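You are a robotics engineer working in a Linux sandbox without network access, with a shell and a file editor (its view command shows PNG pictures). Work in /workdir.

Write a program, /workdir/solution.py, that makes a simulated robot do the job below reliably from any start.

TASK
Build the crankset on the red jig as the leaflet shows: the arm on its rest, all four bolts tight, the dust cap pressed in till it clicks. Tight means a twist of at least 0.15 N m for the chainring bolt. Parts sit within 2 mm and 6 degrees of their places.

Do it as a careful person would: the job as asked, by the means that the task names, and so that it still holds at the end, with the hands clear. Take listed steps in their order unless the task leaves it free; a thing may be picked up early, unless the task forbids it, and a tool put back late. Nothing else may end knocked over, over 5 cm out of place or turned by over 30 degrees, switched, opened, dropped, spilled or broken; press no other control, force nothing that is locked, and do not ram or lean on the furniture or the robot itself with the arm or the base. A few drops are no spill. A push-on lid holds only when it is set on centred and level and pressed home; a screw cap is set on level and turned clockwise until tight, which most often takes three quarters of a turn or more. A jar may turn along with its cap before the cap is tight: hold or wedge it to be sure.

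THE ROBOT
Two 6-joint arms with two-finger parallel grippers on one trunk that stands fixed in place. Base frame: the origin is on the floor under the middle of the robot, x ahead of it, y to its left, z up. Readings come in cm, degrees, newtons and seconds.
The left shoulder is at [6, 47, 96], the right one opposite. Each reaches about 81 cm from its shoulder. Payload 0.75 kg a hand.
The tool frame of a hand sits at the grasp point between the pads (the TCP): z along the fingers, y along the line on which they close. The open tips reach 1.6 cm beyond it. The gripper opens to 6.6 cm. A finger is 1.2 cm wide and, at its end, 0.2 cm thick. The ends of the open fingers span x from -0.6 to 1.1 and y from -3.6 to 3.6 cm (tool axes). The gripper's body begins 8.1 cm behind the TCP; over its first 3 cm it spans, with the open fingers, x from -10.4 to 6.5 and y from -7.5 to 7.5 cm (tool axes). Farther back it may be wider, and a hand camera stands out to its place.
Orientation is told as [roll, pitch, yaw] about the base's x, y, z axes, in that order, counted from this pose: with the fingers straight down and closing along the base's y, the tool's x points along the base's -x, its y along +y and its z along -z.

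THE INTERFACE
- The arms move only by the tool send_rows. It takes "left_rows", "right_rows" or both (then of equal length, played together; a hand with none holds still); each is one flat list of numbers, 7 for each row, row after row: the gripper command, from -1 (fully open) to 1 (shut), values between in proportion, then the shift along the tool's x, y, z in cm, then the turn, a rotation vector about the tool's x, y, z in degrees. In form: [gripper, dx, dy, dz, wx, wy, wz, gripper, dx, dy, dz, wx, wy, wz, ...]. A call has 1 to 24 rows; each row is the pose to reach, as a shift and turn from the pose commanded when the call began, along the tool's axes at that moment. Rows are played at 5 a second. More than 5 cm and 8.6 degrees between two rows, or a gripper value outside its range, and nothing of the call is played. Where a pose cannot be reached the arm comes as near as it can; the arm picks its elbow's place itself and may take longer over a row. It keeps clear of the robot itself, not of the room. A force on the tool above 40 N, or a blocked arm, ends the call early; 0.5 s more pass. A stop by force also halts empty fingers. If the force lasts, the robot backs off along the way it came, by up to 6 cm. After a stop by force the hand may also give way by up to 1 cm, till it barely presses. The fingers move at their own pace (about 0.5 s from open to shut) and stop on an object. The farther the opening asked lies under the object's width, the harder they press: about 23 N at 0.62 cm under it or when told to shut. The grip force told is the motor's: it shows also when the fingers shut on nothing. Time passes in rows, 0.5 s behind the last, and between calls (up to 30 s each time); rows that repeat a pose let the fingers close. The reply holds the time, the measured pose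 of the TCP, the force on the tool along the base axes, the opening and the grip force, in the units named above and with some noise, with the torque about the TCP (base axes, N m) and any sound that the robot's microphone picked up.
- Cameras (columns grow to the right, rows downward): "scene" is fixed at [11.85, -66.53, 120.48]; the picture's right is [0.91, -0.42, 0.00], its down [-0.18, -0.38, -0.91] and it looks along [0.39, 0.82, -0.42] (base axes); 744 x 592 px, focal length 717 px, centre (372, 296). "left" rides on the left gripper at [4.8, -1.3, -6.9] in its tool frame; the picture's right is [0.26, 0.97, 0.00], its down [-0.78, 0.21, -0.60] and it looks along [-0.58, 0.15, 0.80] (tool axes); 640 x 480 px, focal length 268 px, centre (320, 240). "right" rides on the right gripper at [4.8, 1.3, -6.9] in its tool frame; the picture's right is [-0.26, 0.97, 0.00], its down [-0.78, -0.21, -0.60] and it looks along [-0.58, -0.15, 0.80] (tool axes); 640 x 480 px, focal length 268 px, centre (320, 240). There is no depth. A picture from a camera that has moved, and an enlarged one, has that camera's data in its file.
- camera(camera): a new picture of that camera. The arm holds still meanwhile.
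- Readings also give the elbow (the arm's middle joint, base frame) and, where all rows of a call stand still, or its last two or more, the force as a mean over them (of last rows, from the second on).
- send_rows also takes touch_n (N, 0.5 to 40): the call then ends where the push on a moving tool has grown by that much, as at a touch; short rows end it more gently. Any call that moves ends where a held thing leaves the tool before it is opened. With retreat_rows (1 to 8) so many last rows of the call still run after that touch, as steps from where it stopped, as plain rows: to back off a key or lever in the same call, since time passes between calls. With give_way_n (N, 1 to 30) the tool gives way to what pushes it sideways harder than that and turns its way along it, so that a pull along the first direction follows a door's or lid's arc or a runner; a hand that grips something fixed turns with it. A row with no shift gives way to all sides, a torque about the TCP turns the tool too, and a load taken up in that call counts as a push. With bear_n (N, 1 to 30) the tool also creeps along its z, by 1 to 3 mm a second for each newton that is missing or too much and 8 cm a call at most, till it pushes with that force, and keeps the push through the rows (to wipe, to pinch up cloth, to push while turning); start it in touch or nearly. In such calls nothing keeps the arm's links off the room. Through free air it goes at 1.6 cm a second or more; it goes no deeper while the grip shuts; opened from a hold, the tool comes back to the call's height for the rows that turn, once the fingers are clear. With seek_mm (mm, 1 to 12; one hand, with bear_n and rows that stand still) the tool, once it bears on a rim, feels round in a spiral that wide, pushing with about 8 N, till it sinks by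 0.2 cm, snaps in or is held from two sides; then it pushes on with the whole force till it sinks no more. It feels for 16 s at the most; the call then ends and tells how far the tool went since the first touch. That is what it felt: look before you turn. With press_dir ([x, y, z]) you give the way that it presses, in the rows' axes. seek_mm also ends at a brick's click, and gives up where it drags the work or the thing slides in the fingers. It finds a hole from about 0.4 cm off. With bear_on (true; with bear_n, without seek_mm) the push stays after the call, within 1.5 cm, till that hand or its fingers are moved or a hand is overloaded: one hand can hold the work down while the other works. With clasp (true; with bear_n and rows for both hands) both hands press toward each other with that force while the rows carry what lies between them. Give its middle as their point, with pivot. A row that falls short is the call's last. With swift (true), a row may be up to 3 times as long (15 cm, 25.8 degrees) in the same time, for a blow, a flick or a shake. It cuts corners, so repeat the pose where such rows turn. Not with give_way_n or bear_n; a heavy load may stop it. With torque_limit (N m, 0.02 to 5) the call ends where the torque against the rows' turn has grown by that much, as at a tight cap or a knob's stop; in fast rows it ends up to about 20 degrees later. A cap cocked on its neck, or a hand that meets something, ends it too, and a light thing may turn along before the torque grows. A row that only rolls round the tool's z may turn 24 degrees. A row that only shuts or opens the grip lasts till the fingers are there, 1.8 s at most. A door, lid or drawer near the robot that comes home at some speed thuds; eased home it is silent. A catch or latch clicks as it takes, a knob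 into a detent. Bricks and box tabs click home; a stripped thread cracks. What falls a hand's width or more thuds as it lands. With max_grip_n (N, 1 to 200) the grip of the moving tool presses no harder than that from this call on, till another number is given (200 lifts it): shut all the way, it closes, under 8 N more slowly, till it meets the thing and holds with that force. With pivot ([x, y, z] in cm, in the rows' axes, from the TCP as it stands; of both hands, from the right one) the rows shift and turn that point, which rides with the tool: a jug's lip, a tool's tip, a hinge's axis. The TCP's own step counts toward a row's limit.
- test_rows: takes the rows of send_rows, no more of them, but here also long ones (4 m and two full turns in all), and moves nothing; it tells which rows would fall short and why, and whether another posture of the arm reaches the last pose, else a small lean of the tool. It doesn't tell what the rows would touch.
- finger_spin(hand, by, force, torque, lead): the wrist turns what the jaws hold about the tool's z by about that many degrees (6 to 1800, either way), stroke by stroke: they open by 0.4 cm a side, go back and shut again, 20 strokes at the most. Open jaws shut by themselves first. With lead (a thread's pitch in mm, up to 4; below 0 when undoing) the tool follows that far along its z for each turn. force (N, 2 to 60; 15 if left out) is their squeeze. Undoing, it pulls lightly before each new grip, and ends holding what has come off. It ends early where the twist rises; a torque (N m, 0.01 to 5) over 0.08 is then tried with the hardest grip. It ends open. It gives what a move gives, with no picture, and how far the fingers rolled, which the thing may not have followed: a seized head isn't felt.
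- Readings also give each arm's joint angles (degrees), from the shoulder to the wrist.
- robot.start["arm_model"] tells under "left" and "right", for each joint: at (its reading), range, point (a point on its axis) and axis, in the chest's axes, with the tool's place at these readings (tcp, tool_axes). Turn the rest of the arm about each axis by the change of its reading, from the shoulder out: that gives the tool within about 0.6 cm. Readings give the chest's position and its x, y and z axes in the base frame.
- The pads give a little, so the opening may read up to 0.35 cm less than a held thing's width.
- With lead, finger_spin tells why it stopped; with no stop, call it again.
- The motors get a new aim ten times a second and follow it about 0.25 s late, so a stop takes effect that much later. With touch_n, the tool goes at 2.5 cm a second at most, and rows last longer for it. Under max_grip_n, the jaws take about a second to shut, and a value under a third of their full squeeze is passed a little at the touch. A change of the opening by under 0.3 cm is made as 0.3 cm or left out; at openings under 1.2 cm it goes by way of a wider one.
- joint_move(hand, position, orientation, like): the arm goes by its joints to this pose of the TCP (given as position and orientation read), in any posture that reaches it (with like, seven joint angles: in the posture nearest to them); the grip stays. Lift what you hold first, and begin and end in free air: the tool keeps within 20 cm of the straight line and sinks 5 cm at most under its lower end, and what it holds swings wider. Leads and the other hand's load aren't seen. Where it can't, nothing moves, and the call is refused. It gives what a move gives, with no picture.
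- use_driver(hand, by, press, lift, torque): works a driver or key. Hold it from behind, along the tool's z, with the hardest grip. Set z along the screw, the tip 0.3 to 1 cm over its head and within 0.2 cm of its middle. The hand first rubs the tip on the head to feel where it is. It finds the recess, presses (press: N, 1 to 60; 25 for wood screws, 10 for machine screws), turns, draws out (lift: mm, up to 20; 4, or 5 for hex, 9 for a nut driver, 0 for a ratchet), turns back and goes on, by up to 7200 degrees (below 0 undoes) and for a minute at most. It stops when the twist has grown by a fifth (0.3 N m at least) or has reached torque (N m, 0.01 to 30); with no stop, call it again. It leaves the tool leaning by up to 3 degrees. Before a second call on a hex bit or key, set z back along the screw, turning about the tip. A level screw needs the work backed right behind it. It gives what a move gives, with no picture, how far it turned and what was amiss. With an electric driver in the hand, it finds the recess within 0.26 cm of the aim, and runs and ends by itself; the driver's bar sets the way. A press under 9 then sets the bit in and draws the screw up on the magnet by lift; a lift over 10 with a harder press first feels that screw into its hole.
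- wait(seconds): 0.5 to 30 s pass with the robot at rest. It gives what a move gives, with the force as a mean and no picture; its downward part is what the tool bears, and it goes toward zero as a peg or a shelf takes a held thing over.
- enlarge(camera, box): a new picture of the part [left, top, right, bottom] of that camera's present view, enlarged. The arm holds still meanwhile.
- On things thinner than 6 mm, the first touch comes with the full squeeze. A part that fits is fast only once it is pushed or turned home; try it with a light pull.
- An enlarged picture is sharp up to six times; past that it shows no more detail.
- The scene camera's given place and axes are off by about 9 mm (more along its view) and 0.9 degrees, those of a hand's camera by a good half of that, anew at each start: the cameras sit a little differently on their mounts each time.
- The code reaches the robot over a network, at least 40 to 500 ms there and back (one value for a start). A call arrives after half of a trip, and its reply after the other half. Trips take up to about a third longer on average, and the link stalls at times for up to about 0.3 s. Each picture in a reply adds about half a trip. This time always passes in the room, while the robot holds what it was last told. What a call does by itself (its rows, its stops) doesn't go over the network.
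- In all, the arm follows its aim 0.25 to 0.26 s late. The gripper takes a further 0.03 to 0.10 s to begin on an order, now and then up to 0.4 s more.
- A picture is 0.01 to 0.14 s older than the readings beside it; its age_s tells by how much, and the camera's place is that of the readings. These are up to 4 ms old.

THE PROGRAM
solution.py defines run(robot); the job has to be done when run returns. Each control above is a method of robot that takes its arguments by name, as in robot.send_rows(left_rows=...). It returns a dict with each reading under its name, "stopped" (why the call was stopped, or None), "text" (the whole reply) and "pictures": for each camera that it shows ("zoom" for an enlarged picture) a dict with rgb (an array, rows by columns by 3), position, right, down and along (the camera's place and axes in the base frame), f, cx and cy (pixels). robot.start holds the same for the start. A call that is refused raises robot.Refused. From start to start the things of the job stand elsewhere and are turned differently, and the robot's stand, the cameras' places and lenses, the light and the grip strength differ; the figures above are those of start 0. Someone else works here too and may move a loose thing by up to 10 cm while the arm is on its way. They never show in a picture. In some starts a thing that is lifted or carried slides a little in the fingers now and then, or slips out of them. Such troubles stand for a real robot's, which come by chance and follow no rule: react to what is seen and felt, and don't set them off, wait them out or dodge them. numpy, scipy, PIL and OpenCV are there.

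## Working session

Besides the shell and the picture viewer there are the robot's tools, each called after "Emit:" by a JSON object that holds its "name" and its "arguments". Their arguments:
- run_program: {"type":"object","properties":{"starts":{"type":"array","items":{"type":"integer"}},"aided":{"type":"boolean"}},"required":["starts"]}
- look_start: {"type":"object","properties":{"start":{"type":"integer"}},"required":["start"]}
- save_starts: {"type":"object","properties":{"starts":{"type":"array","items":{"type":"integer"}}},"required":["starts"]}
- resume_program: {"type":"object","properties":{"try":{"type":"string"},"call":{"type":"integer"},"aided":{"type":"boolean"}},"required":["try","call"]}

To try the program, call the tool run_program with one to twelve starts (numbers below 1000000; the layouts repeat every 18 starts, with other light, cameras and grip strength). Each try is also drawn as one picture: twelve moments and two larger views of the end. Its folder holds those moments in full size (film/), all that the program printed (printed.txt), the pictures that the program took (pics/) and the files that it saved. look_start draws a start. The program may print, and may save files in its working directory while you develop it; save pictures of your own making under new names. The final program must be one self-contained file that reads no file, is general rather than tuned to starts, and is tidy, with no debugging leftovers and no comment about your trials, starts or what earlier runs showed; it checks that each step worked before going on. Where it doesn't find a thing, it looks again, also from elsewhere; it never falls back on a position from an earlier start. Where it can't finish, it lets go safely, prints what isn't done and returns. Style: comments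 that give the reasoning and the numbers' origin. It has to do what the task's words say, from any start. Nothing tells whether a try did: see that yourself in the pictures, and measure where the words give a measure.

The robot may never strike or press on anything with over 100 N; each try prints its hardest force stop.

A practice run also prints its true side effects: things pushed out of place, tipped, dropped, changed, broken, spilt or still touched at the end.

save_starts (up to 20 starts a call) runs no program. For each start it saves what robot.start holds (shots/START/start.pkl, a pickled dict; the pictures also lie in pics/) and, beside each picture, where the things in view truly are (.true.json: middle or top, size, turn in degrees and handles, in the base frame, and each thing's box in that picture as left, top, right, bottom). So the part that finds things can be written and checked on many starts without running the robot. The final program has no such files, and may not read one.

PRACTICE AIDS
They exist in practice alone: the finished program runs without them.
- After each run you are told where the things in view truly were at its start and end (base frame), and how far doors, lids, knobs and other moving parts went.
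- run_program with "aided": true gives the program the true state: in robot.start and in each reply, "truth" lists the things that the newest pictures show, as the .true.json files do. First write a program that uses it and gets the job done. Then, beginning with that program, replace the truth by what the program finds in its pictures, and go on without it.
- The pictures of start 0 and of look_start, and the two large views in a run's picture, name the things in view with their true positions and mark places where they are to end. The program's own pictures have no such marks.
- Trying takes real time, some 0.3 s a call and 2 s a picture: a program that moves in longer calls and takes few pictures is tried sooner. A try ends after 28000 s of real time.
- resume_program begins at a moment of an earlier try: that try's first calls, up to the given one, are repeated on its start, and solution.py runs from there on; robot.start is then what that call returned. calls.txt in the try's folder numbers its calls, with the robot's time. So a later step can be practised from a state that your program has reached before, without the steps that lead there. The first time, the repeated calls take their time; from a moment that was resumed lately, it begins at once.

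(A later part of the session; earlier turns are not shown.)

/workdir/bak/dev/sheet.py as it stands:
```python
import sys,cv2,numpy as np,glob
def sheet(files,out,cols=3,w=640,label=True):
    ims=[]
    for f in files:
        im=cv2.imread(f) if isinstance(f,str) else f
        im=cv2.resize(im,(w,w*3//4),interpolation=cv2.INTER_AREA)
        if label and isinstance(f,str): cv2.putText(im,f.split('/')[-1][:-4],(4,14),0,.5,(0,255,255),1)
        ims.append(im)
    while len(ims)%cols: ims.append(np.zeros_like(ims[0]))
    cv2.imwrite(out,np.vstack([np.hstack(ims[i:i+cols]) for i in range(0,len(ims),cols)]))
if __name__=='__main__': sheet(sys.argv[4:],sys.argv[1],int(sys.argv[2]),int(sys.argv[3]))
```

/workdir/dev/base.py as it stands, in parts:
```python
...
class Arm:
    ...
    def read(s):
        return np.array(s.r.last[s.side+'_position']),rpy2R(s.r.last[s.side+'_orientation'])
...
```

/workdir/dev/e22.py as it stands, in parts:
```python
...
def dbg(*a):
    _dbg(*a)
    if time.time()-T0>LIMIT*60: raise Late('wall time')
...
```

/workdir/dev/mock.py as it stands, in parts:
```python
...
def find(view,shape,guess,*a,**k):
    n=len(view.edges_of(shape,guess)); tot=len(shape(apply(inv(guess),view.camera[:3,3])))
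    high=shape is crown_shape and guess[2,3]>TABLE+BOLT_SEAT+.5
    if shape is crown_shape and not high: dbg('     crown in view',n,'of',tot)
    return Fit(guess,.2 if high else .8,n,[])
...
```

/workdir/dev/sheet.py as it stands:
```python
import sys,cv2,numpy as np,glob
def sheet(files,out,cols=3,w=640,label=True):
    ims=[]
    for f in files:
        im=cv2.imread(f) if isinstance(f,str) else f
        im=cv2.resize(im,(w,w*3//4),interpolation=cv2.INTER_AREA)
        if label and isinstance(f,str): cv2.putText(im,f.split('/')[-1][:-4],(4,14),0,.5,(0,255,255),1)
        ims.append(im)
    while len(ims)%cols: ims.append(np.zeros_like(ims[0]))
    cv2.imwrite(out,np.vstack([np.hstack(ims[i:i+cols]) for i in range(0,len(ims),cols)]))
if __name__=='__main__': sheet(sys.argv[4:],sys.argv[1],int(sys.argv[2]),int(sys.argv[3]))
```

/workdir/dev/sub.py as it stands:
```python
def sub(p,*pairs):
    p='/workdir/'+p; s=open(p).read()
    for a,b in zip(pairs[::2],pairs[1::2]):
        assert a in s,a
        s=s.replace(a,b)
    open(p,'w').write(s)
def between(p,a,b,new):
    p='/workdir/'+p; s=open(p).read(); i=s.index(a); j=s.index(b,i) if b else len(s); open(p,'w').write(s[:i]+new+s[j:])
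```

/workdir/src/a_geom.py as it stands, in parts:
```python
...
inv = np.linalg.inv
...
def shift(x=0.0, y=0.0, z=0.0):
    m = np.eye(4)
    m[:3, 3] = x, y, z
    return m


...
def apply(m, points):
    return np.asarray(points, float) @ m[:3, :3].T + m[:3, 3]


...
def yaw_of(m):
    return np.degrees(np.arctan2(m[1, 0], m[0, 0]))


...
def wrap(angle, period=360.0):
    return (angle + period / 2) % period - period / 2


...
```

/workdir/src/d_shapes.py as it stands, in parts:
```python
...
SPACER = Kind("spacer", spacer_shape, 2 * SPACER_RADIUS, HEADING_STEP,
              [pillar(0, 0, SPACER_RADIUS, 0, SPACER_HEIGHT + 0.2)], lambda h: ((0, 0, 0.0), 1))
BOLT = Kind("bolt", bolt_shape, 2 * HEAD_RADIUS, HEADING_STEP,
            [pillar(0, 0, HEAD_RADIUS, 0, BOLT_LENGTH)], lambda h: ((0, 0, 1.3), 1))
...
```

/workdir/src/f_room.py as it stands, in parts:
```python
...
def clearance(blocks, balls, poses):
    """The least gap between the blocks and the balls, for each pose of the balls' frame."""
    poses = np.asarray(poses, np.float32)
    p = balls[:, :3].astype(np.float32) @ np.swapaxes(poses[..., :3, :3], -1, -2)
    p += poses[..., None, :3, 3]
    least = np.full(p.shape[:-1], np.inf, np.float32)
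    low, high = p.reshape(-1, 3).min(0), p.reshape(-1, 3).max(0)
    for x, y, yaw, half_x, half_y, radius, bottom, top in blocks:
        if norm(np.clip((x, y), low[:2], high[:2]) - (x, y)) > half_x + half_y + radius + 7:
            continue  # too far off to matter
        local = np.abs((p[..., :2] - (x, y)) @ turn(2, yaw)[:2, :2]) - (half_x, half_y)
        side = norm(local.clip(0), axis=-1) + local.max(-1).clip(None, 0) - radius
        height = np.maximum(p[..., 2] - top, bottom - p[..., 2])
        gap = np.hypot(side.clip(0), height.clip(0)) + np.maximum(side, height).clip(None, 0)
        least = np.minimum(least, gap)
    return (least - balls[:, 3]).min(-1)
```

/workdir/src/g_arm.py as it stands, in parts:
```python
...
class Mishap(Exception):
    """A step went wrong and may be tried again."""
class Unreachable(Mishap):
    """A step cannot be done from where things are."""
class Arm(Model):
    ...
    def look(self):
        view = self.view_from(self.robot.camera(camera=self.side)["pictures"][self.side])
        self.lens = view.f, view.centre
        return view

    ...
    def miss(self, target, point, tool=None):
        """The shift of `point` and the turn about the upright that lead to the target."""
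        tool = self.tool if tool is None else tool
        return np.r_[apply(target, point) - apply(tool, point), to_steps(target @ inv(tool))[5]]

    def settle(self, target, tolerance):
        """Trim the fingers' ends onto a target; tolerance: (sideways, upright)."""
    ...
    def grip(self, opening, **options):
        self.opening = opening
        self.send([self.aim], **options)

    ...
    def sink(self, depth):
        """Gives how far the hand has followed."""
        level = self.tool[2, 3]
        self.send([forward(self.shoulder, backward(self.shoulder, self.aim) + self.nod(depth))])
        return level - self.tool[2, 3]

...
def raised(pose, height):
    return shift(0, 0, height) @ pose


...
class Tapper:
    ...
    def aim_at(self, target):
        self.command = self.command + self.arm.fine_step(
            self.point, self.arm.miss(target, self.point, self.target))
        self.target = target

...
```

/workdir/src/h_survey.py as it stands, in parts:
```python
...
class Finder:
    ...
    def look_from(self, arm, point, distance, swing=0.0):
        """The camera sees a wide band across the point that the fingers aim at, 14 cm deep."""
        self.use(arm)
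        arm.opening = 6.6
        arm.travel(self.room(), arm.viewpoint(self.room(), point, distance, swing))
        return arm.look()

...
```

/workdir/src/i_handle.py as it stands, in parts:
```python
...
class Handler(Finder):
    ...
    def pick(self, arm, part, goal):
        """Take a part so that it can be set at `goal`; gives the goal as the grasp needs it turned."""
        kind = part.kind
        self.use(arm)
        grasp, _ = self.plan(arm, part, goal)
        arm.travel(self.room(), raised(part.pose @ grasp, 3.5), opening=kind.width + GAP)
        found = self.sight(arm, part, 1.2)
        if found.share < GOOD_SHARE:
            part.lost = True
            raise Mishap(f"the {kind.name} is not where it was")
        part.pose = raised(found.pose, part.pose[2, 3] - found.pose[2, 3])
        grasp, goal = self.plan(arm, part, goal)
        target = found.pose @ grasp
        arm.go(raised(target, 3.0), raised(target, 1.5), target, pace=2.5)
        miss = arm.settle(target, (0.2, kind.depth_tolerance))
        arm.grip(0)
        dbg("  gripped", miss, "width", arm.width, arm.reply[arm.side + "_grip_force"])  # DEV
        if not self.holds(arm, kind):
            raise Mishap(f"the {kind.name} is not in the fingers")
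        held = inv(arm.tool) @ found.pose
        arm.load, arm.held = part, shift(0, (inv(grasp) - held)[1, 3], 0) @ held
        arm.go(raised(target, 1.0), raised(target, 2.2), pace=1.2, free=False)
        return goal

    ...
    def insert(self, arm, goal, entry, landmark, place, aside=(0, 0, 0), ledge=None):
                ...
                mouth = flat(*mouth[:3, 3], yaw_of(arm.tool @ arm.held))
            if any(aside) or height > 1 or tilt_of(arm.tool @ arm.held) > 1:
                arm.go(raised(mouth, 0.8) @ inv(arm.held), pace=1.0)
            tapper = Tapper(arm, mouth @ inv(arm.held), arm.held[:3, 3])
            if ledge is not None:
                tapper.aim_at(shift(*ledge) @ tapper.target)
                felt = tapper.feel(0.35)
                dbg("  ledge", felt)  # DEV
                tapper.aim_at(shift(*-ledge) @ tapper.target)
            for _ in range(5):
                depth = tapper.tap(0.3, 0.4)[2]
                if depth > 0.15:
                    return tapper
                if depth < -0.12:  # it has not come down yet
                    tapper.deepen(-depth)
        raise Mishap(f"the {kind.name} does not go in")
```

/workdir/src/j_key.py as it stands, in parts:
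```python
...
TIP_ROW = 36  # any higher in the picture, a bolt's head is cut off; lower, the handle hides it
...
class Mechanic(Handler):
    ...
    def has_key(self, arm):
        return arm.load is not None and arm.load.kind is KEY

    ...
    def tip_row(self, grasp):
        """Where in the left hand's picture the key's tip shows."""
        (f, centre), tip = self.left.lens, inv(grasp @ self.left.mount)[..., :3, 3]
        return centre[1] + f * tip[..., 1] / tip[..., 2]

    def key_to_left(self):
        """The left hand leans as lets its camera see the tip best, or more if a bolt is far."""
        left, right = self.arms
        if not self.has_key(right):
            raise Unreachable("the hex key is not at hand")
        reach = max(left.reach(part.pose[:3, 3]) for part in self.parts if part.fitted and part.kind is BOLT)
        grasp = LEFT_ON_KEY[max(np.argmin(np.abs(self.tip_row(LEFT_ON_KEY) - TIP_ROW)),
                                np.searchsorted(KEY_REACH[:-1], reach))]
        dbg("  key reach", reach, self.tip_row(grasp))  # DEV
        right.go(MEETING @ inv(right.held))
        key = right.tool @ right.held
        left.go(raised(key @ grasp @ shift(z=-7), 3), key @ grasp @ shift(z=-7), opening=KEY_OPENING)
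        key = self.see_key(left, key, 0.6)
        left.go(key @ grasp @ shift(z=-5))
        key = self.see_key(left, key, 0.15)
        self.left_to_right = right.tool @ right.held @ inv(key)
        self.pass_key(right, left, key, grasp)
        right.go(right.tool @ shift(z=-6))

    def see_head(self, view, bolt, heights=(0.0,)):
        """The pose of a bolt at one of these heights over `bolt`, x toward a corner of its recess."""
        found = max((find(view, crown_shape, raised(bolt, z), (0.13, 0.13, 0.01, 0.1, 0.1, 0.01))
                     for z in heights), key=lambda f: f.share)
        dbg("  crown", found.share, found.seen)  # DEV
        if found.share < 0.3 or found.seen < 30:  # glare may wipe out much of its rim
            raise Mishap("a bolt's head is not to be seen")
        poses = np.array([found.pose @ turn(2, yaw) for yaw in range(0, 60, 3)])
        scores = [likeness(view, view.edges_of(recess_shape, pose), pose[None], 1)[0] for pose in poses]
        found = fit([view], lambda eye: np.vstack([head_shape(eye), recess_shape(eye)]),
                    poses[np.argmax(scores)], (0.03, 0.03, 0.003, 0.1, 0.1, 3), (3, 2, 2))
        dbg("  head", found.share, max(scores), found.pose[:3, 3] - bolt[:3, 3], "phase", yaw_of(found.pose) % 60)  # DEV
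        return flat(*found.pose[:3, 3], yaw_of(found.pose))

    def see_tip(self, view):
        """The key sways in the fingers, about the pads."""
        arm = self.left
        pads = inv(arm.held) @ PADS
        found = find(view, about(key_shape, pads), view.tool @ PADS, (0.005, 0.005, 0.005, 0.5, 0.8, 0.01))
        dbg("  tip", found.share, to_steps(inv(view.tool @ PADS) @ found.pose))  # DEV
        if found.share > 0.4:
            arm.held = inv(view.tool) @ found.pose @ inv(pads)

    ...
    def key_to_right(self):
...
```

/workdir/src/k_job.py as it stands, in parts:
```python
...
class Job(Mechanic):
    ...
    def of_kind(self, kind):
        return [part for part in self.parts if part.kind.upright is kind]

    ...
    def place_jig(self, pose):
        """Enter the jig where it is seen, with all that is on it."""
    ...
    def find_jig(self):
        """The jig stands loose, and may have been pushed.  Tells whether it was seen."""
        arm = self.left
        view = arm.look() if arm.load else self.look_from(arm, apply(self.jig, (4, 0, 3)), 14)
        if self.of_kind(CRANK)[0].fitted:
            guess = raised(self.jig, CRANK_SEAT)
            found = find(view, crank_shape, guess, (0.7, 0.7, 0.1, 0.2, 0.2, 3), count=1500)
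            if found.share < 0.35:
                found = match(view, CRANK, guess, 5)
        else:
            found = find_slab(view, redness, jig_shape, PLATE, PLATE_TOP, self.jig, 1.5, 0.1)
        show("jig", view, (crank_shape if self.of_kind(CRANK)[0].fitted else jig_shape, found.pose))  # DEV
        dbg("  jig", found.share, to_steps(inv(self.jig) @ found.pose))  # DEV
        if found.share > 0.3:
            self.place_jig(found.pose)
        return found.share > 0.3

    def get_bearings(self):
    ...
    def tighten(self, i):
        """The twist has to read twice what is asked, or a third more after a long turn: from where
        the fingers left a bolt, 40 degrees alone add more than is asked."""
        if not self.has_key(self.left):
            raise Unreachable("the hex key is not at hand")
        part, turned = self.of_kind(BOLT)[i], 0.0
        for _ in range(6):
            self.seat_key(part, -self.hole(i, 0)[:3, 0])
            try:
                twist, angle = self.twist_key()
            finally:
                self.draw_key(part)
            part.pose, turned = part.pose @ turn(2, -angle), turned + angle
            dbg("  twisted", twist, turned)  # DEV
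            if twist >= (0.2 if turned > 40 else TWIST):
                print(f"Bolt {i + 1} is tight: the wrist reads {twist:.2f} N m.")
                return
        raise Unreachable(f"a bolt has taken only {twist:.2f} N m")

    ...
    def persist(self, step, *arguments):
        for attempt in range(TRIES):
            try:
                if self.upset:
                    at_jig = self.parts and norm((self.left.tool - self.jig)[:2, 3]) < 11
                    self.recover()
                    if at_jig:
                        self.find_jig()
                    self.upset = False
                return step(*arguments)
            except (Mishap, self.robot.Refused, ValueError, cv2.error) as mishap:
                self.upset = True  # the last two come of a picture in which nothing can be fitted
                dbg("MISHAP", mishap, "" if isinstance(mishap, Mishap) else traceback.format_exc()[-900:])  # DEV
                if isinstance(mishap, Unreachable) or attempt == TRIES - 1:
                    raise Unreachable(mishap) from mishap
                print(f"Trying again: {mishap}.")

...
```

View /tmp/a.png

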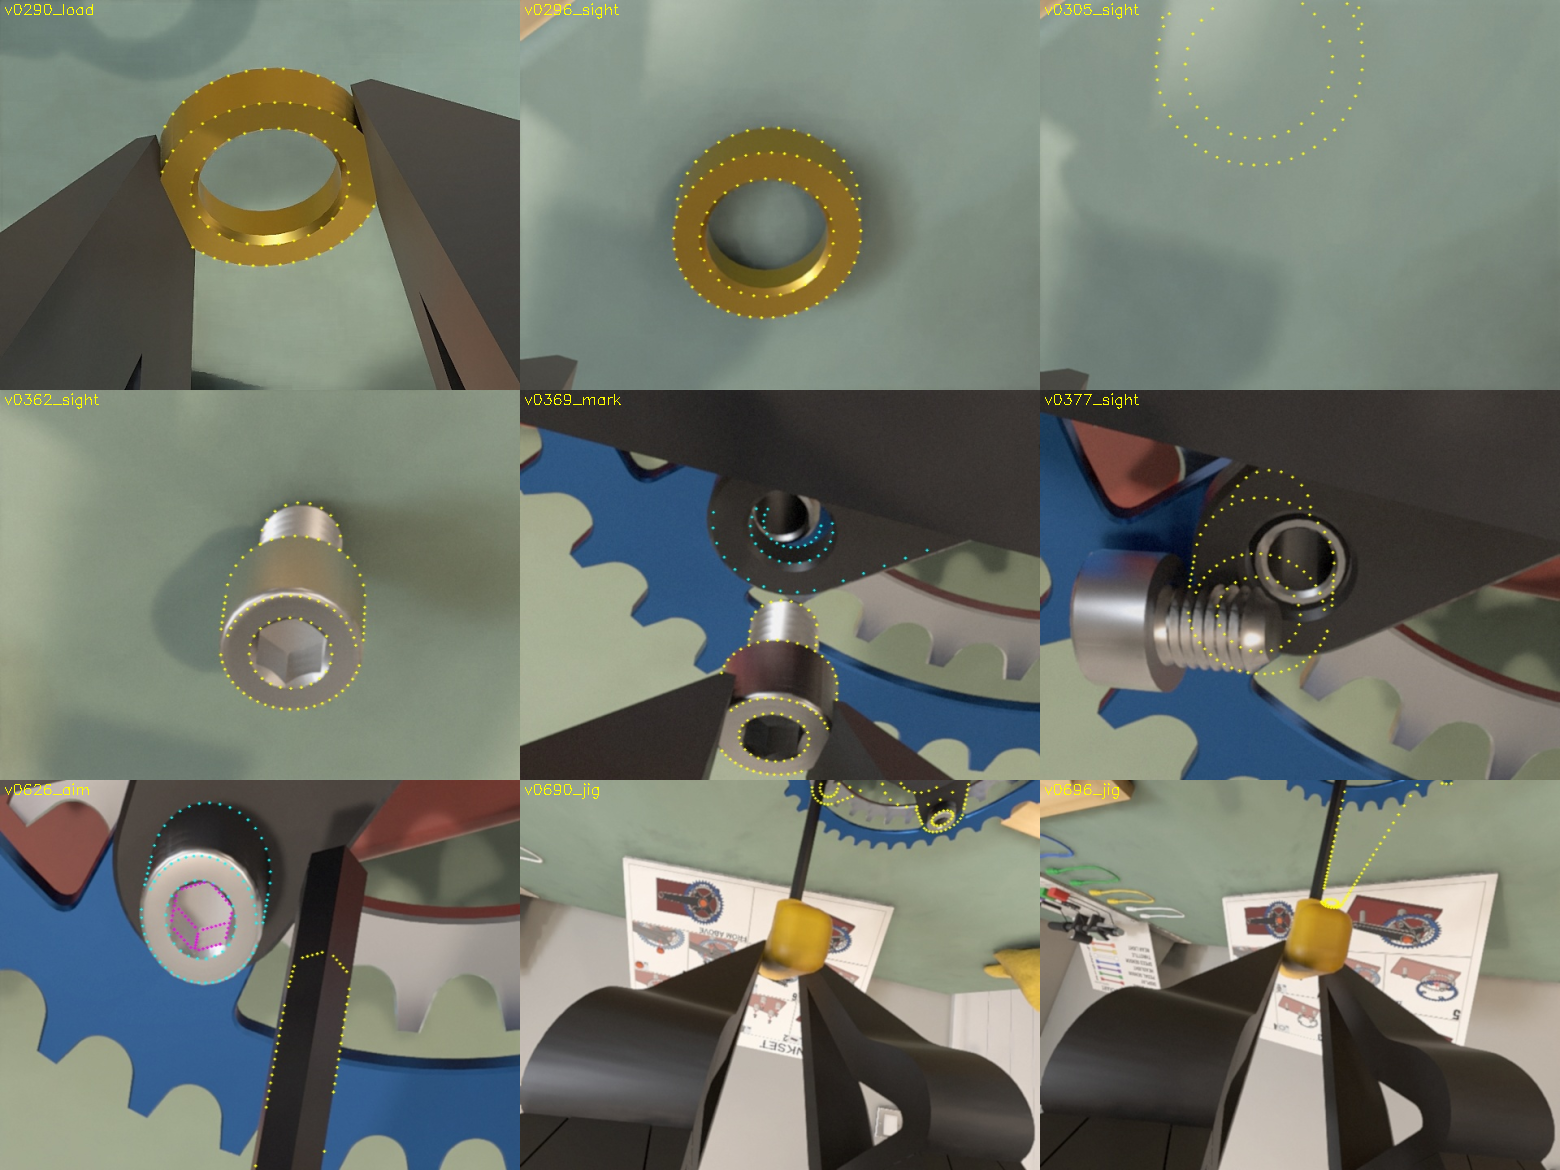

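```bash
cd /workdir; rm -f /tmp/a.png; python3 dev/sheet.py /tmp/a.png 3 520 runs/039_start66/v0619_load.jpg runs/039_start66/v0620_aim.jpg runs/039_start66/v0635_aim.jpg runs/039_start66/v0662_aim.jpg runs/039_start66/v0692_load.jpg runs/039_start66/v0680_aim.jpg; python3 - <<'E'
import glob,re
for f in sorted(glob.glob('runs/03[689]_start*/dbg.txt')):
    L=open(f).read().split('\n'); last=''; arm=''
    out=[]
    for i,l in enumerate(L):
        if '  plan ' in l: arm=l.split('plan ')[1].split()[0][0]+l.split('lean ')[1].strip()
        if '  sight' in l: last=l
        if 'gripped' in l and 'spacer' in last:
            z=re.findall(r'[-\d.]+',last.split('[')[2])[2]; m=re.findall(r'[-\d.]+',l.split('[')[2].split(']')[0]); w=l.split('width ')[1].split()[0]
            ld=next((x for x in L[i+1:i+3] if 'load' in x),None)
            out.append(f"{arm} s{z} m{m[2]} w{w} "+(('L'+'/'.join(re.findall(r'[-\d.]+',ld.split('[')[2])[k] for k in(0,2))) if ld else 'MISS'))
    if out: print(f.split('/')[1],' | '.join(out))
print()
for f in sorted(glob.glob('runs/03[2-9]_start*/dbg.txt')):
    L=open(f).read().split('\n'); out=[]
    for i,l in enumerate(L):
        if '  ledge' in l:
            mk=next(x for x in L[i::-1] if '  mark' in x); ld=next(x for x in L[i::-1] if '  load' in x)
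            taps=[]
            for x in L[i+1:]:
                if ' tap ' not in x: break
                taps.append(re.findall(r'[-\d.]+',x.split('[')[2])[2])
            v=re.findall(r'[-\d.]+',mk.split('[')[2].split(']')[0])
            out.append(f"mk{mk.split('mark ')[1][:4]} {v[0]},{v[1]} Lz{re.findall(r'[-\d.]+',ld.split('[')[2])[2]} le{l.split('ledge ')[1][:5]} t{','.join(t[:4] for t in taps)}")
    if out: print(f.split('/')[1],' | '.join(out))
E
```

```text
038_start60 r0 s0.23 m0.04 w1.46 L0.03/-0.08 | l15 s0.05 m0.06 w1.44 L-0./-0.01 | r0 s0.22 m0.05 w1.46 L0.01/-0.1 | l5 s0.06 m-0.09 w1.43 L0.02/0.01 | r0 s0.2 m-0.1 w1.43 MISS | r0 s0.22 m0.02 w1.43 L-0.04/0.02 | l5 s0.05 m0.03 w1.46 L-0.01/0.01 | r5 s0.22 m0.02 w1.44 L-0.01/0.03 | l0 s0.09 m0.05 w1.44 L-0.03/0.04
038_start62 r10 s0.16 m0.12 w1.48 L-0.02/-0.07 | l25 s0.11 m0.04 w1.48 L0.01/0. | r15 s0.15 m-0.01 w1.45 L-0.08/-0.15 | l20 s0.09 m0.05 w1.45 L-0.11/0.02 | r15 s0.18 m-0.01 w1.45 L0.06/-0.02 | l20 s0.14 m0.03 w0.0 MISS | l20 s0.1 m0.04 w1.45 MISS | l10 s0.12 m-0.06 w1.45 L0.05/0.02 | r15 s0.17 m-0. w1.45 L-0.01/-0.07 | l20 s0.06 m-0.02 w1.45 L-0.21/0.04
038_start64 r5 s0.18 m-0.14 w1.43 L-0.02/-0.19 | l25 s-0.05 m0.04 w1.47 L-0.15/0.05 | r5 s0.2 m-0.02 w1.45 L-0.05/-0.1 | l15 s-0.02 m0.06 w1.45 L-0.06/0.01 | r5 s0.21 m-0.02 w1.47 L0.01/-0.05 | l10 s-0.01 m0.02 w1.43 L0.04/0.02 | r5 s0.21 m-0.04 w1.45 L-0.01/0.04 | l10 s-0. m0.08 w1.47 L-0.03/0.01
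038_start69 r15 s0.24 m-0.06 w1.43 L0./0.02 | l15 s0.04 m0.02 w1.46 L-0.1/-0. | r15 s0.21 m0.01 w1.46 L-0.01/-0.01 | l10 s-0.04 m0.05 w1.46 L-0.08/-0.11 | r15 s0.19 m-0.01 w1.46 L0.03/-0.01 | l10 s-0.04 m0.03 w1.46 L0.02/0. | r15 s0.2 m-0.03 w1.46 L0.01/-0.01 | l10 s-0.04 m0.06 w1.46 L-0.11/-0.07
039_start56 r10 s0.2 m0.05 w1.48 L0.02/-0.06 | l20 s-0.03 m0.01 w1.46 L-0.11/0.01 | r10 s0.19 m-0.01 w1.44 L-0.05/0.03 | l10 s-0.01 m0.06 w1.44 L-0.07/0. | r10 s0.21 m-0.03 w1.48 L-0.01/-0.15 | l10 s-0.05 m0.04 w1.48 L-0./-0.03 | r10 s0.22 m-0.24 w0.87 MISS | r10 s0.19 m-0.16 w1.44 MISS | r10 s0.22 m0.03 w1.44 L0./-0.16 | l10 s-0.01 m0.07 w1.44 L-0.06/0.
039_start58 r0 s0.16 m0.06 w1.47 L0.03/-0.11 | l20 s0.01 m-0.07 w1.46 L-0.02/0.03 | r5 s0.15 m-0.02 w1.46 L0.01/-0.13 | l10 s0. m-0.02 w1.46 L-0.02/-0.06 | r5 s0.14 m0.05 w1.5 L0.01/0.01 | l10 s0.02 m-0.02 w1.47 L0.02/-0.05 | r10 s0.16 m0. w1.44 L0.01/-0.16 | l5 s0.01 m-0.02 w1.47 L-0.03/-0.09
039_start66 r0 s0.26 m0.01 w1.47 L-0.03/-0.1 | l15 s0.1 m0.03 w1.47 L-0.06/0.02 | r0 s0.22 m-0.02 w1.44 L0.05/-0.15 | l5 s0.09 m0.03 w1.47 L0.01/-0.03 | r0 s0.23 m0.05 w1.44 L0.03/0.04 | l5 s0.1 m0.05 w1.44 L0.1/-0.03 | r5 s0.21 m0.04 w1.47 L-0.02/-0.12 | l0 s0.08 m0.05 w1.47 L-0.07/0.04
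039_start80 r15 s0.22 m-0.05 w1.43 L0.11/-0.04 | l20 s0.11 m0.01 w1.46 L-0.15/-0.05 | r15 s0.22 m-0.03 w1.43 L0.06/0.01 | l20 s0.09 m-0. w0.0 MISS

033_start48 mk0.57 0.05,-0.05 Lz-0.04 le-0.11 t2.62 | mk0.57 -0.01,-0.07 Lz-0.02 le-0.16 t-0.4,2.03 | mk0.50 0.01,0.11 Lz0.02 le-0.21 t0.37,2.52
033_start51 mk0.29 -0.07,-0.02 Lz0.08 le-0.03 t2.13 | mk0.47 0.07,-0.05 Lz0.07 le-0.15 t0.09,2.37 | mk0.44 0.07,0.02 Lz0.43 le0.027 t-0.3,1.54 | mk0.55 -0.01,0.06 Lz0.03 le-0.20 t2.43
034_start17 mk0.52 -0.03,-0.01 Lz0.08 le-0.17 t2.46 | mk0.61 -0.05,-0.03 Lz0.03 le-0.21 t2.5
034_start3 mk0.58 -0.02,0.06 Lz0.09 le-0.07 t0.8,2.12 | mk0.45 0.,0.07 Lz0.05 le-0.15 t2.55
034_start4 mk0.54 0.,0.05 Lz0.07 le-0.12 t2.03 | mk0.44 -0.04,0.02 Lz0.06 le-0.14 t2.67
034_start9 mk0.47 0.01,-0.04 Lz0.05 le-0.16 t2.27 | mk0.46 -0.,0.01 Lz-0.06 le-0.18 t2.39
035_start10 mk0.45 -0.02,-0. Lz0.07 le-0.04 t2.4
035_start15 mk0.50 -0.,-0.03 Lz0.13 le0.029 t2.14 | mk0.48 0.03,-0.03 Lz0.01 le-0.08 t2.46
035_start2 mk0.6  -0.02,0.01 Lz0.13 le-0.07 t2.19
035_start8 mk0.5  -0.,-0.03 Lz0.05 le-0.03 t0.26,2.29
038_start60 mk0.59 0.01,0.01 Lz0.1 le-0.10 t2.35 | mk0.36 -0.02,-0.05 Lz-0.04 le-0.06 t2.05 | mk0.56 -0.02,0.09 Lz0.04 le-0.16 t2.37 | mk0.43 -0.01,0.04 Lz0.01 le0.066 t2.58
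038_start62 mk0.5  -0.04,0.02 Lz0.06 le-0.06 t0.06,1.21,2.4 | mk0.52 -0.01,0.1 Lz-0.05 le-0.01 t2.42 | mk0.47 -0.01,-0.01 Lz0.07 le-0.16 t2.44 | mk0.65 0.05,-0.01 Lz-0. le-0.16 t2.37
038_start64 mk0.46 -0.06,-0.05 Lz0.07 le-0.05 t-0.2,-0.3,0.29,0.,0.11 | mk0.5  -0.01,-0.03 Lz0.04 le-0.03 t-0.6,-0.6,0.17,-0.5,-0.7 | mk0.50 -0.,-0.05 Lz-0.02 le-0.08 t2.62 | mk0.43 -0.03,-0.06 Lz0.07 le-0.09 t2.25 | mk0.47 -0.01,0.01 Lz0.04 le-0.09 t2.51 | mk0.47 -0.05,0.04 Lz0.03 le-0.02 t2.37
038_start69 mk0.50 -0.05,-0.04 Lz0.08 le-0.07 t-0.2,-0.2,-0.2,2.33 | mk0.49 0.02,0.01 Lz0.15 le-0.02 t2.46 | mk0.5  0.,0.03 Lz0.11 le-0.00 t2.71 | mk0.5  -0.04,-0.02 Lz0.05 le-0.13 t0.45,2.06
039_start56 mk0.51 -0.02,-0.02 Lz0.16 le-0.00 t2.08 | mk0.47 -0.,-0.04 Lz0.08 le-0.06 t2.32 | mk0.46 -0.03,0.01 Lz0.05 le-0.08 t0.46,1.45,2.65 | mk0.44 -0.1,0.02 Lz0.03 le-0.15 t2.55
039_start58 mk0.41 -0.04,0.13 Lz0.21 le-0.33 t0.43,3.03
039_start66 mk0.57 -0.04,-0.03 Lz0.13 le0.032 t1.26,2.27 | mk0.47 0.03,-0.07 Lz0.03 le-0.17 t2.15 | mk0.59 -0.01,-0.02 Lz-0.04 le-0.20 t2.58 | mk0.40 0.03,0.01 Lz-0.02 le-0.01 t2.31
```

View /tmp/a.png

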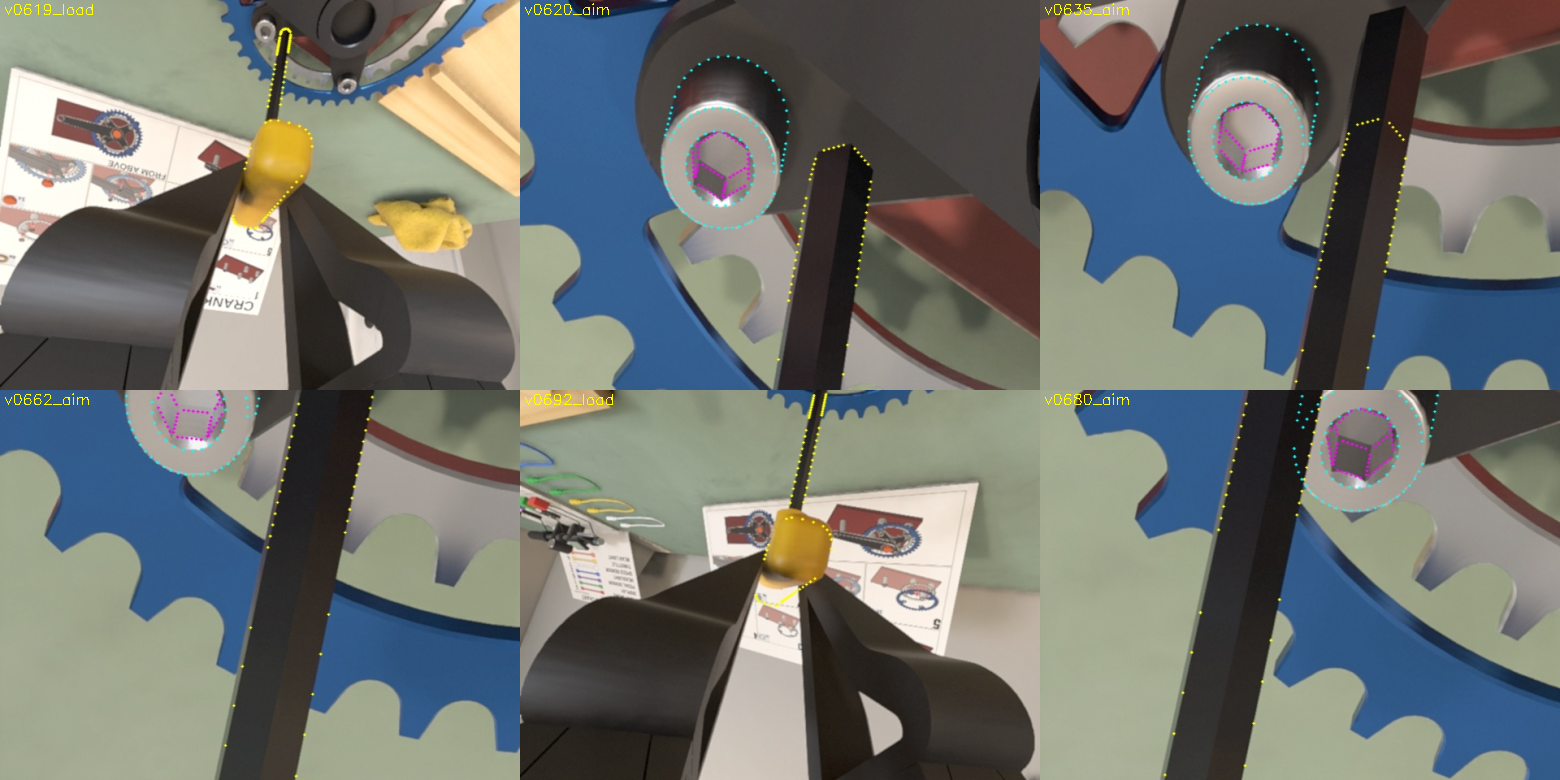

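```bash
cd /workdir; sed -n '/^def find(/,/^def [a-z_]*(.*colour/p' src/c_vision.py | head -70; grep -n "def likeness" -A22 src/c_vision.py; grep -n "def key_shape" -B1 -A32 src/d_shapes.py; grep -n "def lobe_shape" -A16 src/d_shapes.py; grep -n "^def match" -A28 src/h_survey.py
```

```text
def find(view, shape, guess, spread, prior_spread=None, count=500):
    """Search about a guess, then fit.  The shape is searched in all axes with a spread."""
    spread = np.asarray(spread, float)
    edges = view.edges_of(shape, guess)
    if len(edges) < 8:
        return Fit(guess, 0.0, len(edges), [])
    edges = edges[::max(1, len(edges) // 110)]
    coarse = 4 if view.scale(guess[:3, 3]) * spread[:2].max() > 12 else 2

    def score(steps, stage):
        blur = (coarse, 2, 1)[int(3 * stage)]
        return (likeness(view, edges, guess @ from_steps(steps), blur)
                - 0.002 * ((steps / spread) ** 2).sum(1))

    pose = guess @ from_steps(climb(score, spread, count))
    return fit([view], shape, pose, spread if prior_spread is None else prior_spread,
               (3, 2, 2), guess)


def scan(view, shape, guess, radius, yaws=(0,), keep=3):
    """The likeliest level poses within `radius` of a guess, best first."""
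    step = 2.5 / view.scale(guess[:3, 3])
    line = np.arange(-radius, radius + step, step)
    grid = np.stack(np.meshgrid(line, line), -1).reshape(-1, 2)
    moves = from_steps(np.c_[grid, np.zeros((len(grid), 4))])
    scores = []
    for yaw in yaws:
        pose = guess @ turn(2, yaw)
        edges = shape(apply(inv(pose), view.camera[:3, 3]))
        scores.append(likeness(view, edges[::max(1, len(edges) // 60)], moves @ pose, 2))
    scores, poses = np.array(scores), []
    for _ in range(keep):
        k, i = np.unravel_index(np.argmax(scores), scores.shape)
        poses.append(moves[i] @ guess @ turn(2, yaws[k]))
        alike = np.abs(wrap(np.array(yaws) - yaws[k])) < 45
        scores[np.ix_(alike, norm(grid - grid[i], axis=1) < max(0.3, 3 * step))] = -1
    return poses


206:def likeness(view, edges, poses, blur):
207-    """For each of many poses, how well the picture's edges run along the shape's (-1 to 1)."""
208-    if not len(edges):
209-        return np.zeros(len(poses))
210-    m = (inv(view.camera) @ poses).astype(np.float32)
211-    e = edges.astype(np.float32)
212-    p = e[:, :3] @ m[:, :3, :3].transpose(0, 2, 1) + m[:, None, :3, 3]
213-    t = e[:, 3:] @ m[:, :3, :3].transpose(0, 2, 1)
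214-    d = t[..., :2] * p[..., 2:] - p[..., :2] * t[..., 2:]
215-    d /= np.sqrt(d[..., :1] ** 2 + d[..., 1:] ** 2) + 1e-9
216-    seen = sample(view.flow(blur), view.project(p), cv2.BORDER_CONSTANT)
217-    return -(seen * doubled(d)).sum((1, 2)) / len(edges)
218-
219-
220-def climb(score, spread, count=500, rounds=6):
221-    """Cross-entropy search: draw around the best guesses so far.  score(guesses, 0..1)."""
222-    rng, spread = np.random.default_rng(0), np.asarray(spread, float)
223-    guesses = rng.normal(size=(3 * count, len(spread))) * spread
224-    guesses[0] = 0
225-    for i in range(rounds):
226-        best = guesses[np.argsort(-score(guesses, i / rounds))[:30]]
227-        scatter = 0.4 * np.cov(best.T) + np.diag(spread ** 2) * 1e-4 + 1e-12 * np.eye(len(spread))
228-        noise = rng.normal(size=(count, len(spread))) @ np.linalg.cholesky(scatter).T
151-
152:def key_shape(eye):
153-    """The hex key: origin at its tip, x along the handle and toward a corner of the shaft."""
154-    corners = hexagon(KEY_FLATS)
155-    shows = polar(1, np.arange(30, 360, 60)) @ eye > KEY_FLATS / 2
156-    shaft = [segment(corners[i], corners[(i + 1) % 6], 5, 0.2) for i in np.flatnonzero(shows)]
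157-    for corner in corners[shows != np.roll(shows, 1)]:
158-        shaft += [segment(corner, corner + 2 * UP, 14), segment(corner + 2 * UP, corner + 8.6 * UP, 14)]
159-    shaft = np.vstack(shaft + [wall(eye, 0.68, 8.7, 10, 4, 0)])
160-    bar = shift(z=HANDLE_HEIGHT) @ turn(1, 90)
161-    edges = [shaft[~behind(shaft[:, :3], eye, HANDLE_BODY)],
162-             moved(bar, wall(apply(inv(bar), eye), 0.93, -4.3, 4.3, 14, 0))]
163-    for end in (-1, 1):  # the outline of a box's end whose edges are rounded by 0.65
164-        ray = np.array([3.35 * end, 0, HANDLE_HEIGHT]) - eye
165-        across = np.cross(ray, (end, 0, 0))
166-        axes = np.array([v / norm(v) for v in (np.cross(across, ray), across)])
167-        normals = polar(1, np.linspace(-55, 55, 9))[:, :2] @ axes
168-        points = eye + ray + 0.65 * normals + np.clip(3 * normals, -1, 1) * (0, 0.25, 0.25)
169-        edges.append(np.c_[points, np.cross(normals, ray / norm(ray))])
170-    return np.vstack(edges)
171-
172-
173-def tip_shape(eye):
174-    edges = key_shape(eye)
175-    return edges[edges[:, 2] < 2]
176-
177-
178-def holder_shape(eye):
179-    """The hex key's holder: origin in the mouth of its hole."""
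180-    return np.vstack([arc((0, 0, 0), HOLDER_RADIUS, 32), arc((0, 0, 0), 0.385, 24),
181-                      wall(eye, HOLDER_RADIUS, -3, 0, 8, 0)])
182-
183-
184-def lobe_shape(angle):
184:def lobe_shape(angle):
185-    """The end of the spider's arm at this angle, in a sleeve nut's frame with x outward."""
186-    nut = turn(2, angle) @ shift(5.2, 0, NUT_SEAT - CRANK_SEAT)
187-    holes = np.vstack([arc((0, 0, SPIDER_TOP - NUT_SEAT), 0.53, 24), arc((0, 0, NUT_HEIGHT), 0.372, 24)])
188-
189-    def shape(eye):
190-        rim = plate(moved(turn(2, angle), LOBE_OUTLINE), 0, SPIDER_THICKNESS, eye)
191-        return past_crank_arm(np.vstack([rim, moved(nut, holes)]), eye)
192-    return about(shape, nut)
193-
194-
195-def hub_shape(eye):
196-    """What a cap held over the hub leaves to be seen."""
197-    return np.vstack([facing(eye, 1.87, HUB_TOP, 40, 100), facing(eye, 1.145, HUB_TOP, 30, 60)])
198-
199-
200-def stack_shape(level):
51:def match(view, kind, guess, radius):
52-    """The best fit of a part that lies about level within `radius` of a guess, turned any way."""
53-    if kind.small:
54-        yaws, spread = np.arange(0, kind.period, 20), [0.08, 0.08, 0.07, 0.1, 0.1 + kind.tilts[-1] / 3, 8]
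55-    else:
56-        yaws, spread = np.arange(0, kind.period, 4), [0.2, 0.2, 0.2, 0.5, 1.5, 2]
57-    spread[5] *= 0.001 if kind.round else 1
58-    level, keep = flat(*guess[:3, 3], yaw_of(guess)), 5 if kind.period == 360 else 3
59-    fits = [find(view, kind.shape, pose @ turn(1, tilt), spread) for tilt in kind.tilts
60-            for pose in scan(view, about(kind.shape, turn(1, -tilt)), level, radius, yaws, keep)]
61-    if kind is not kind.upright:
62-        for found in fits:
63-            found.share = shaded_share(view, kind.shape, found.pose)
64-    return max(fits, key=lambda found: found.share)
65-
66-
67-class Part:
68-    def __init__(self, kind, pose):
69-        self.kind, self.pose, self.lost, self.fitted = kind, pose, False, False
70-
71-
72-class Finder:
73-    """The two arms, and what is known of the room."""
74-
75-    def __init__(self, robot):
76-        self.robot = robot
77-        self.left, self.right = self.arms = Arm(robot, "left"), Arm(robot, "right")
78-        self.slabs, self.fixtures, self.furniture, self.parts = TABLE_BLOCK, NO_BLOCKS, {}, []
79-        self.bare = np.zeros(TABLE_GRID.shape[:2], np.uint8)
```

```bash
cd /workdir; cat > /tmp/p.py <<'E'
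exec(open('dev/sub.py').read())
sub('src/f_room.py','low, high = p.reshape(-1, 3).min(0), p.reshape(-1, 3).max(0)','low, high = p.reshape(-1, 3).min(0, initial=np.inf), p.reshape(-1, 3).max(0, initial=-np.inf)')
sub('src/i_handle.py','''        miss = arm.settle(target, (0.2, kind.depth_tolerance))
        arm.grip(0)
''','''        miss = arm.settle(target, (0.2, kind.depth_tolerance))
        if kind in (SPACER, BOLT):  # pinched at its top edge it would squirt out; too low does no harm
            arm.sink(np.clip(0.13 - miss[2], 0.05, 0.25))
        arm.grip(0)
''','''                tapper.aim_at(shift(*-ledge) @ tapper.target)
''','''                if abs(felt + 0.08) > 0.2 and attempt < 2:  # more than a picture errs: it has slid
                    continue
                tapper.aim_at(shift(*-ledge) @ tapper.target)
''')
sub('src/k_job.py','''        arm = self.left
        view = arm.look() if arm.load else self.look_from(arm, apply(self.jig, (4, 0, 3)), 14)
''','''        view = self.look_from(self.left, apply(self.jig, (4, 0, 3)), 14)
''','''        if found.share > 0.3:
            self.place_jig(found.pose)
        return found.share > 0.3
''','''        seen = found.share > 0.3 and abs(wrap(yaw_of(found.pose) - yaw_of(self.jig))) < 30
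        if seen:
            self.place_jig(found.pose)
        return seen
''','''                    if at_jig:
''','''                    if at_jig and not self.left.load:
''','''        if not self.has_key(self.left):
            raise Unreachable("the hex key is not at hand")
        part, turned = self.of_kind(BOLT)[i], 0.0
        for _ in range(6):
''','''        part, turned = self.of_kind(BOLT)[i], 0.0
        for _ in range(6):
            if self.has_key(self.left) and not self.tip_shows():
                self.key_to_right()
            if not self.has_key(self.left):
                self.key_to_left()
''')
sub('src/j_key.py','''    def key_to_left(self):''','''    def tip_shows(self):
        """The key may swing so far in the left hand that it has to be taken anew."""
        return 5 < self.tip_row(inv(self.left.held)) < TIP_ROW + 35

    def key_to_left(self):''',
'''        found = max((find(view, crown_shape, raised(bolt, z), (0.13, 0.13, 0.01, 0.1, 0.1, 0.01))
                     for z in heights), key=lambda f: f.share)
        dbg("  crown", found.share, found.seen)  # DEV
        if found.share < 0.3 or found.seen < 30:  # glare may wipe out much of its rim
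            raise Mishap("a bolt's head is not to be seen")
''','''        for spread in (0.13, 0.4):
            found = max((find(view, crown_shape, raised(bolt, z), (spread, spread, 0.01, 0.1, 0.1, 0.01))
                         for z in heights), key=lambda f: f.share)
            dbg("  crown", found.share, found.seen)  # DEV
            if found.share > 0.3 and found.seen >= 30:  # glare may wipe out much of its rim
                break
        else:
            raise Mishap("a bolt's head is not to be seen")
''')
E
python3 /tmp/p.py; cat dev/off.py | head -60; grep -n "spacer" -A3 runs/039_start56/dbg.txt | awk '/-0.24/,0' | head -0; grep -n -B9 "width 0.87" runs/039_start56/dbg.txt | cut -c1-120
```

```text
"""offline harness: loads the modules of src/ and logged pictures"""
import pickle,glob,sys,time,os
for _f in sorted(glob.glob('/workdir/src/[a-y]_*.py')): exec(compile(open(_f).read(),_f,'exec'))
np.set_printoptions(precision=2,suppress=True,linewidth=170)
sys.path.insert(0,'/workdir/dev')
from sheet import sheet
OArm=Model
def loadrun(d):
    arms={s:OArm(s) for s in('left','right')}; V=[]
    for i,(n,k,r) in enumerate(pickle.load(open(d+'/log.pkl','rb'))):
        if 'left_position' in r:
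            for s in arms: arms[s].width=r[s+'_width']
        for c,p in r['pictures'].items():
            c2=k.get('camera',c)
            if c2=='scene': continue
            v=View(arms[c2],p); v.zoom=c=='zoom'; v.truth=r.get('truth'); v.call=i; V.append(v)
    return arms,V
def canvas(v,k=1,gamma=1.):
    im=np.ascontiguousarray(v.rgb[...,::-1])
    if gamma!=1: im=(255*(im/255.)**gamma).astype('u1')
    return cv2.resize(im,None,fx=k,fy=k,interpolation=cv2.INTER_CUBIC) if k!=1 else im.copy()
def dots(im,u,k=1,col=(0,255,255),r=12):
    for a in u:
        if np.abs(a).max()<3000: cv2.circle(im,(int(((a[0]+.5)*k-.5)*16),int(((a[1]+.5)*k-.5)*16)),r,col,-1,cv2.LINE_AA,4)
    return im
def draw(v,shape,pose,k=1,im=None,col=(0,255,255),gamma=1.,txt=None):
    if im is None: im=canvas(v,k,gamma)
    e=v.edges_of(shape,pose); dots(im,v.pixels(apply(pose,e[:,:3])),k,col,16)
    if txt: cv2.putText(im,txt,(5,25),0,.8,(255,255,0),2)
    return im
def top(v,pose,x0,x1,y0,y1,z,s,grid=1):
    X,Y=np.meshgrid(np.arange(x0,x1,1/s),np.arange(y1,y0,-1/s))
    im=sample(canvas(v,1,.7),v.pixels(apply(pose,np.stack([X,Y,0*X+z],-1))),cv2.BORDER_CONSTANT)
    if grid:
        for x in np.arange(np.ceil(x0),x1,grid):
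            for y in np.arange(np.ceil(y0),y1,grid): cv2.circle(im,(int(round((x-x0)*s)),int(round((y1-y)*s))),2 if x==0 or y==0 else 1,(255,255,0),-1)
    return im
def fitdims(items,make,dims,keys,rounds=(5,4,3,2,2,2,2),verbose=True):
    """items: [views, pose, spread]; joint GN over poses and dims (make(dims)->shape with fixed point count apart from hiding)"""
    for reach in rounds:
        H=np.eye(len(keys))/.3**2; G=np.zeros(len(keys)); K=[]
        for it in items:
            views,pose,spread=it[:3]
            if len(it)<4: it.append(pose)
            rows=[]
            for v in views:
                eye=apply(inv(pose),v.camera[:3,3]); E=make(dims,eye,False); vis=make(dims,eye,True)
                ok=np.isin(E.view([('',float)]*6)[:,0],vis.view([('',float)]*6)[:,0])&v.shows(apply(pose,E[:,:3]))
                m=inv(v.camera)@pose; u,n=v.trace(m,E); q,o=v.nearest_edges(u,n,reach); ok&=o
                f=lambda m,E:((v.project(apply(m,E[ok,:3]))-q[ok])*n[ok]).sum(1)
                r=f(m,E); w=1/np.sqrt(max(.5,reach/4)**2+r**2)*min(1,(60/max(1,len(r)))**.5)
                Jp=[(f(m@from_steps(np.eye(6)[i]*1e-3),E)-r)/1e-3 for i in range(6)]; Js=[]
                for k in keys:
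                    E2=make({**dims,k:dims[k]+1e-4},eye,False); Js.append((f(m,E2)-r)/1e-4 if len(E2)==len(E) else 0*r)
                rows.append(np.c_[np.array(Jp).T,np.array(Js).T,r]*w[:,None])
            rows.append(np.c_[np.diag(1/np.array(spread)),np.zeros((6,len(keys))),to_steps(inv(it[3])@pose)/spread])
            B=np.vstack(rows); k=np.linalg.lstsq(B[:,:6],B[:,6:],rcond=None)[0]; Z=B[:,6:]-B[:,:6]@k
            H+=Z[:,:-1].T@Z[:,:-1]; G+=Z[:,:-1].T@Z[:,-1]; K.append(k)
        d=-np.linalg.solve(H,G)
        for k,x in zip(keys,d): dims[k]+=x
20-[41 63 2m] == 2 finding the chainrings
21-[44 72 2m]   large small chainring 0.943 261 [52.42 44.29 76.92] -85.204
22-[46 77 2m]   large large chainring 0.919 295 [50.84 62.64 76.93] -85.168
23-[46 77 2m] == 3 drawing the jig within reach
24-[46 77 2m] == 4 sleeve nut 1
25-[46 77 2m]   way 1.023 left False
26-[46 77 2m]   plan left 1.023 lean 15
27-[48 82 2m]   sight sleeve nut 0.851 [ 0.27  0.01 -0.03 -0.01 -0.03  0.09]
28-[48 82 2m]   plan left 1.022 lean 15
29:[50 86 2m]   gripped [ 0.09 -0.14  0.08 -0.04] width 0.87 25.9
--
31-[53 90 2m]   mark 0.778 [-0.    0.02 -0.04  0.02  0.    0.01] tilt 0.125
32-[54 92 2m]      tap [-0.32 -0.07  1.45] -0.163
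33-[55 93 3m]      tap [ 0.16 -0.07  1.85] -0.238
34-[58 96 3m]   sight sleeve nut 0.752 [-0.    0.04  0.08  0.05 -0.02  0.24]
35-[58 96 3m] == 5 sleeve nut 2
36-[58 96 3m]   way 2.148 left False
37-[58 96 3m]   plan left 2.148 lean 25
38-[60 101 3m]   sight sleeve nut 0.868 [ 0.22  0.15 -0.1   0.02 -0.08  0.  ]
39-[60 101 3m]   plan left 2.104 lean 25
40:[62 104 3m]   gripped [-0.1   0.03 -0.05  0.03] width 0.87 26.6
--
49-[72 120 3m]   mark 0.798 [0.02 0.02 0.   0.01 0.02 0.03] tilt 0.398
50-[73 121 3m]      tap [-0.17  0.25  2.54] -0.138
51-[76 124 3m]   sight sleeve nut 0.777 [-0.02  0.02  0.1   0.03  0.02 -0.16]
52-[76 124 3m] == 6 sleeve nut 3
53-[76 124 3m]   way 4.416 right (array([39., -1., 74.]), np.float64(0.0))
54-[77 131 3m]   plan right 0.297 lean 10
55-[79 134 3m]   sight sleeve nut 0.893 [ 0.02 -0.08  0.13 -0.04 -0.07  0.15]
56-[79 134 3m]   plan right 0.297 lean 10
57-[81 137 3m]      tap [0.63 0.37 0.81] 0.302
58:[82 138 3m]   gripped [0.04 0.06 0.08 0.3 ] width 0.87 26.4
59-[85 144 4m]   load 0.885 [-0.09 -0.   -0.04 -0.1  -0.69  0.96]
60-[86 146 4m]   down -0.171 0.0 [-4.2, -5.9, -1.2]
61-[89 153 4m]   plan left 0.417 lean 10
62-[91 157 4m]   sight sleeve nut 0.877 [ 0.24  0.07 -0.05  0.03 -0.07 -0.06]
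63-[91 157 4m]   plan left 0.434 lean 10
64:[93 160 4m]   gripped [ 0.02 -0.07  0.1   0.06] width 0.87 26.4
--
75-[109 198 5m]   load 0.6 [ 0.16 -0.   -0.14 -0.59  0.7   0.42]
76-[109 198 5m]   load 0.675 [ 0.17 -0.   -0.17 -2.52  0.7  -0.41]
77-[110 201 5m]   down 0.134 0.171 [0.4, 0.0, -2.8]
78-[112 204 5m]   way 4.417 right (array([39., -1., 74.]), np.float64(0.0))
79-[112 204 5m]   plan right 0.299 lean 10
80-[115 213 5m]   sight sleeve nut 0.835 [-0.33 -0.2   0.12  0.01 -0.04 24.96]
81-[115 213 5m]   plan right 0.299 lean 10
82-[117 217 5m]      tap [ 1.2  -0.78  1.57] -0.196
83-[118 218 5m]      tap [-1.82  0.47 -0.69] 0.193
84:[119 219 5m]   gripped [-0.19 -0.02 -0.07  0.19] width 0.87 26.1
85-[122 225 5m]   load 0.979 [ 0.03 -0.   -0.01 -0.07 -0.06 -0.08]
86-[123 228 5m]   down 0.027 0.171 [-0.7, -0.5, -1.7]
87-[126 234 5m]   plan left 0.43 lean 10
88-[128 239 5m]   sight sleeve nut 0.887 [ 0.37  0.01 -0.05 -0.05 -0.1  -0.22]
89-[128 239 5m]   plan left 0.481 lean 10
90:[130 242 6m]   gripped [-0.06 -0.1   0.11  0.24] width 0.87 25.8
--
175-[247 445 10m] == 12 spacer 4
176-[247 445 10m]   way 4.415 right (array([39., -1., 74.]), np.float64(0.0))
177-[248 452 10m]   plan right 0.287 lean 10
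178-[250 455 10m]   sight spacer 0.99 [ 0.16 -0.09  0.22  0.04  0.    0.  ]
179-[250 455 10m]   plan right 0.256 lean 10
180-[252 459 10m]      tap [0.92 0.13 2.47] 0.097
181-[253 460 10m]      tap [ 0.44 -0.42  0.84] -0.024
182-[254 462 10m]      tap [ 0.24 -0.16  0.95] -0.112
183-[255 464 10m]      tap [-0.69 -0.44 -2.4 ] -0.232
184:[256 465 10m]   gripped [-0.04 -0.07 -0.24 -0.23] width 0.87 25.8
```

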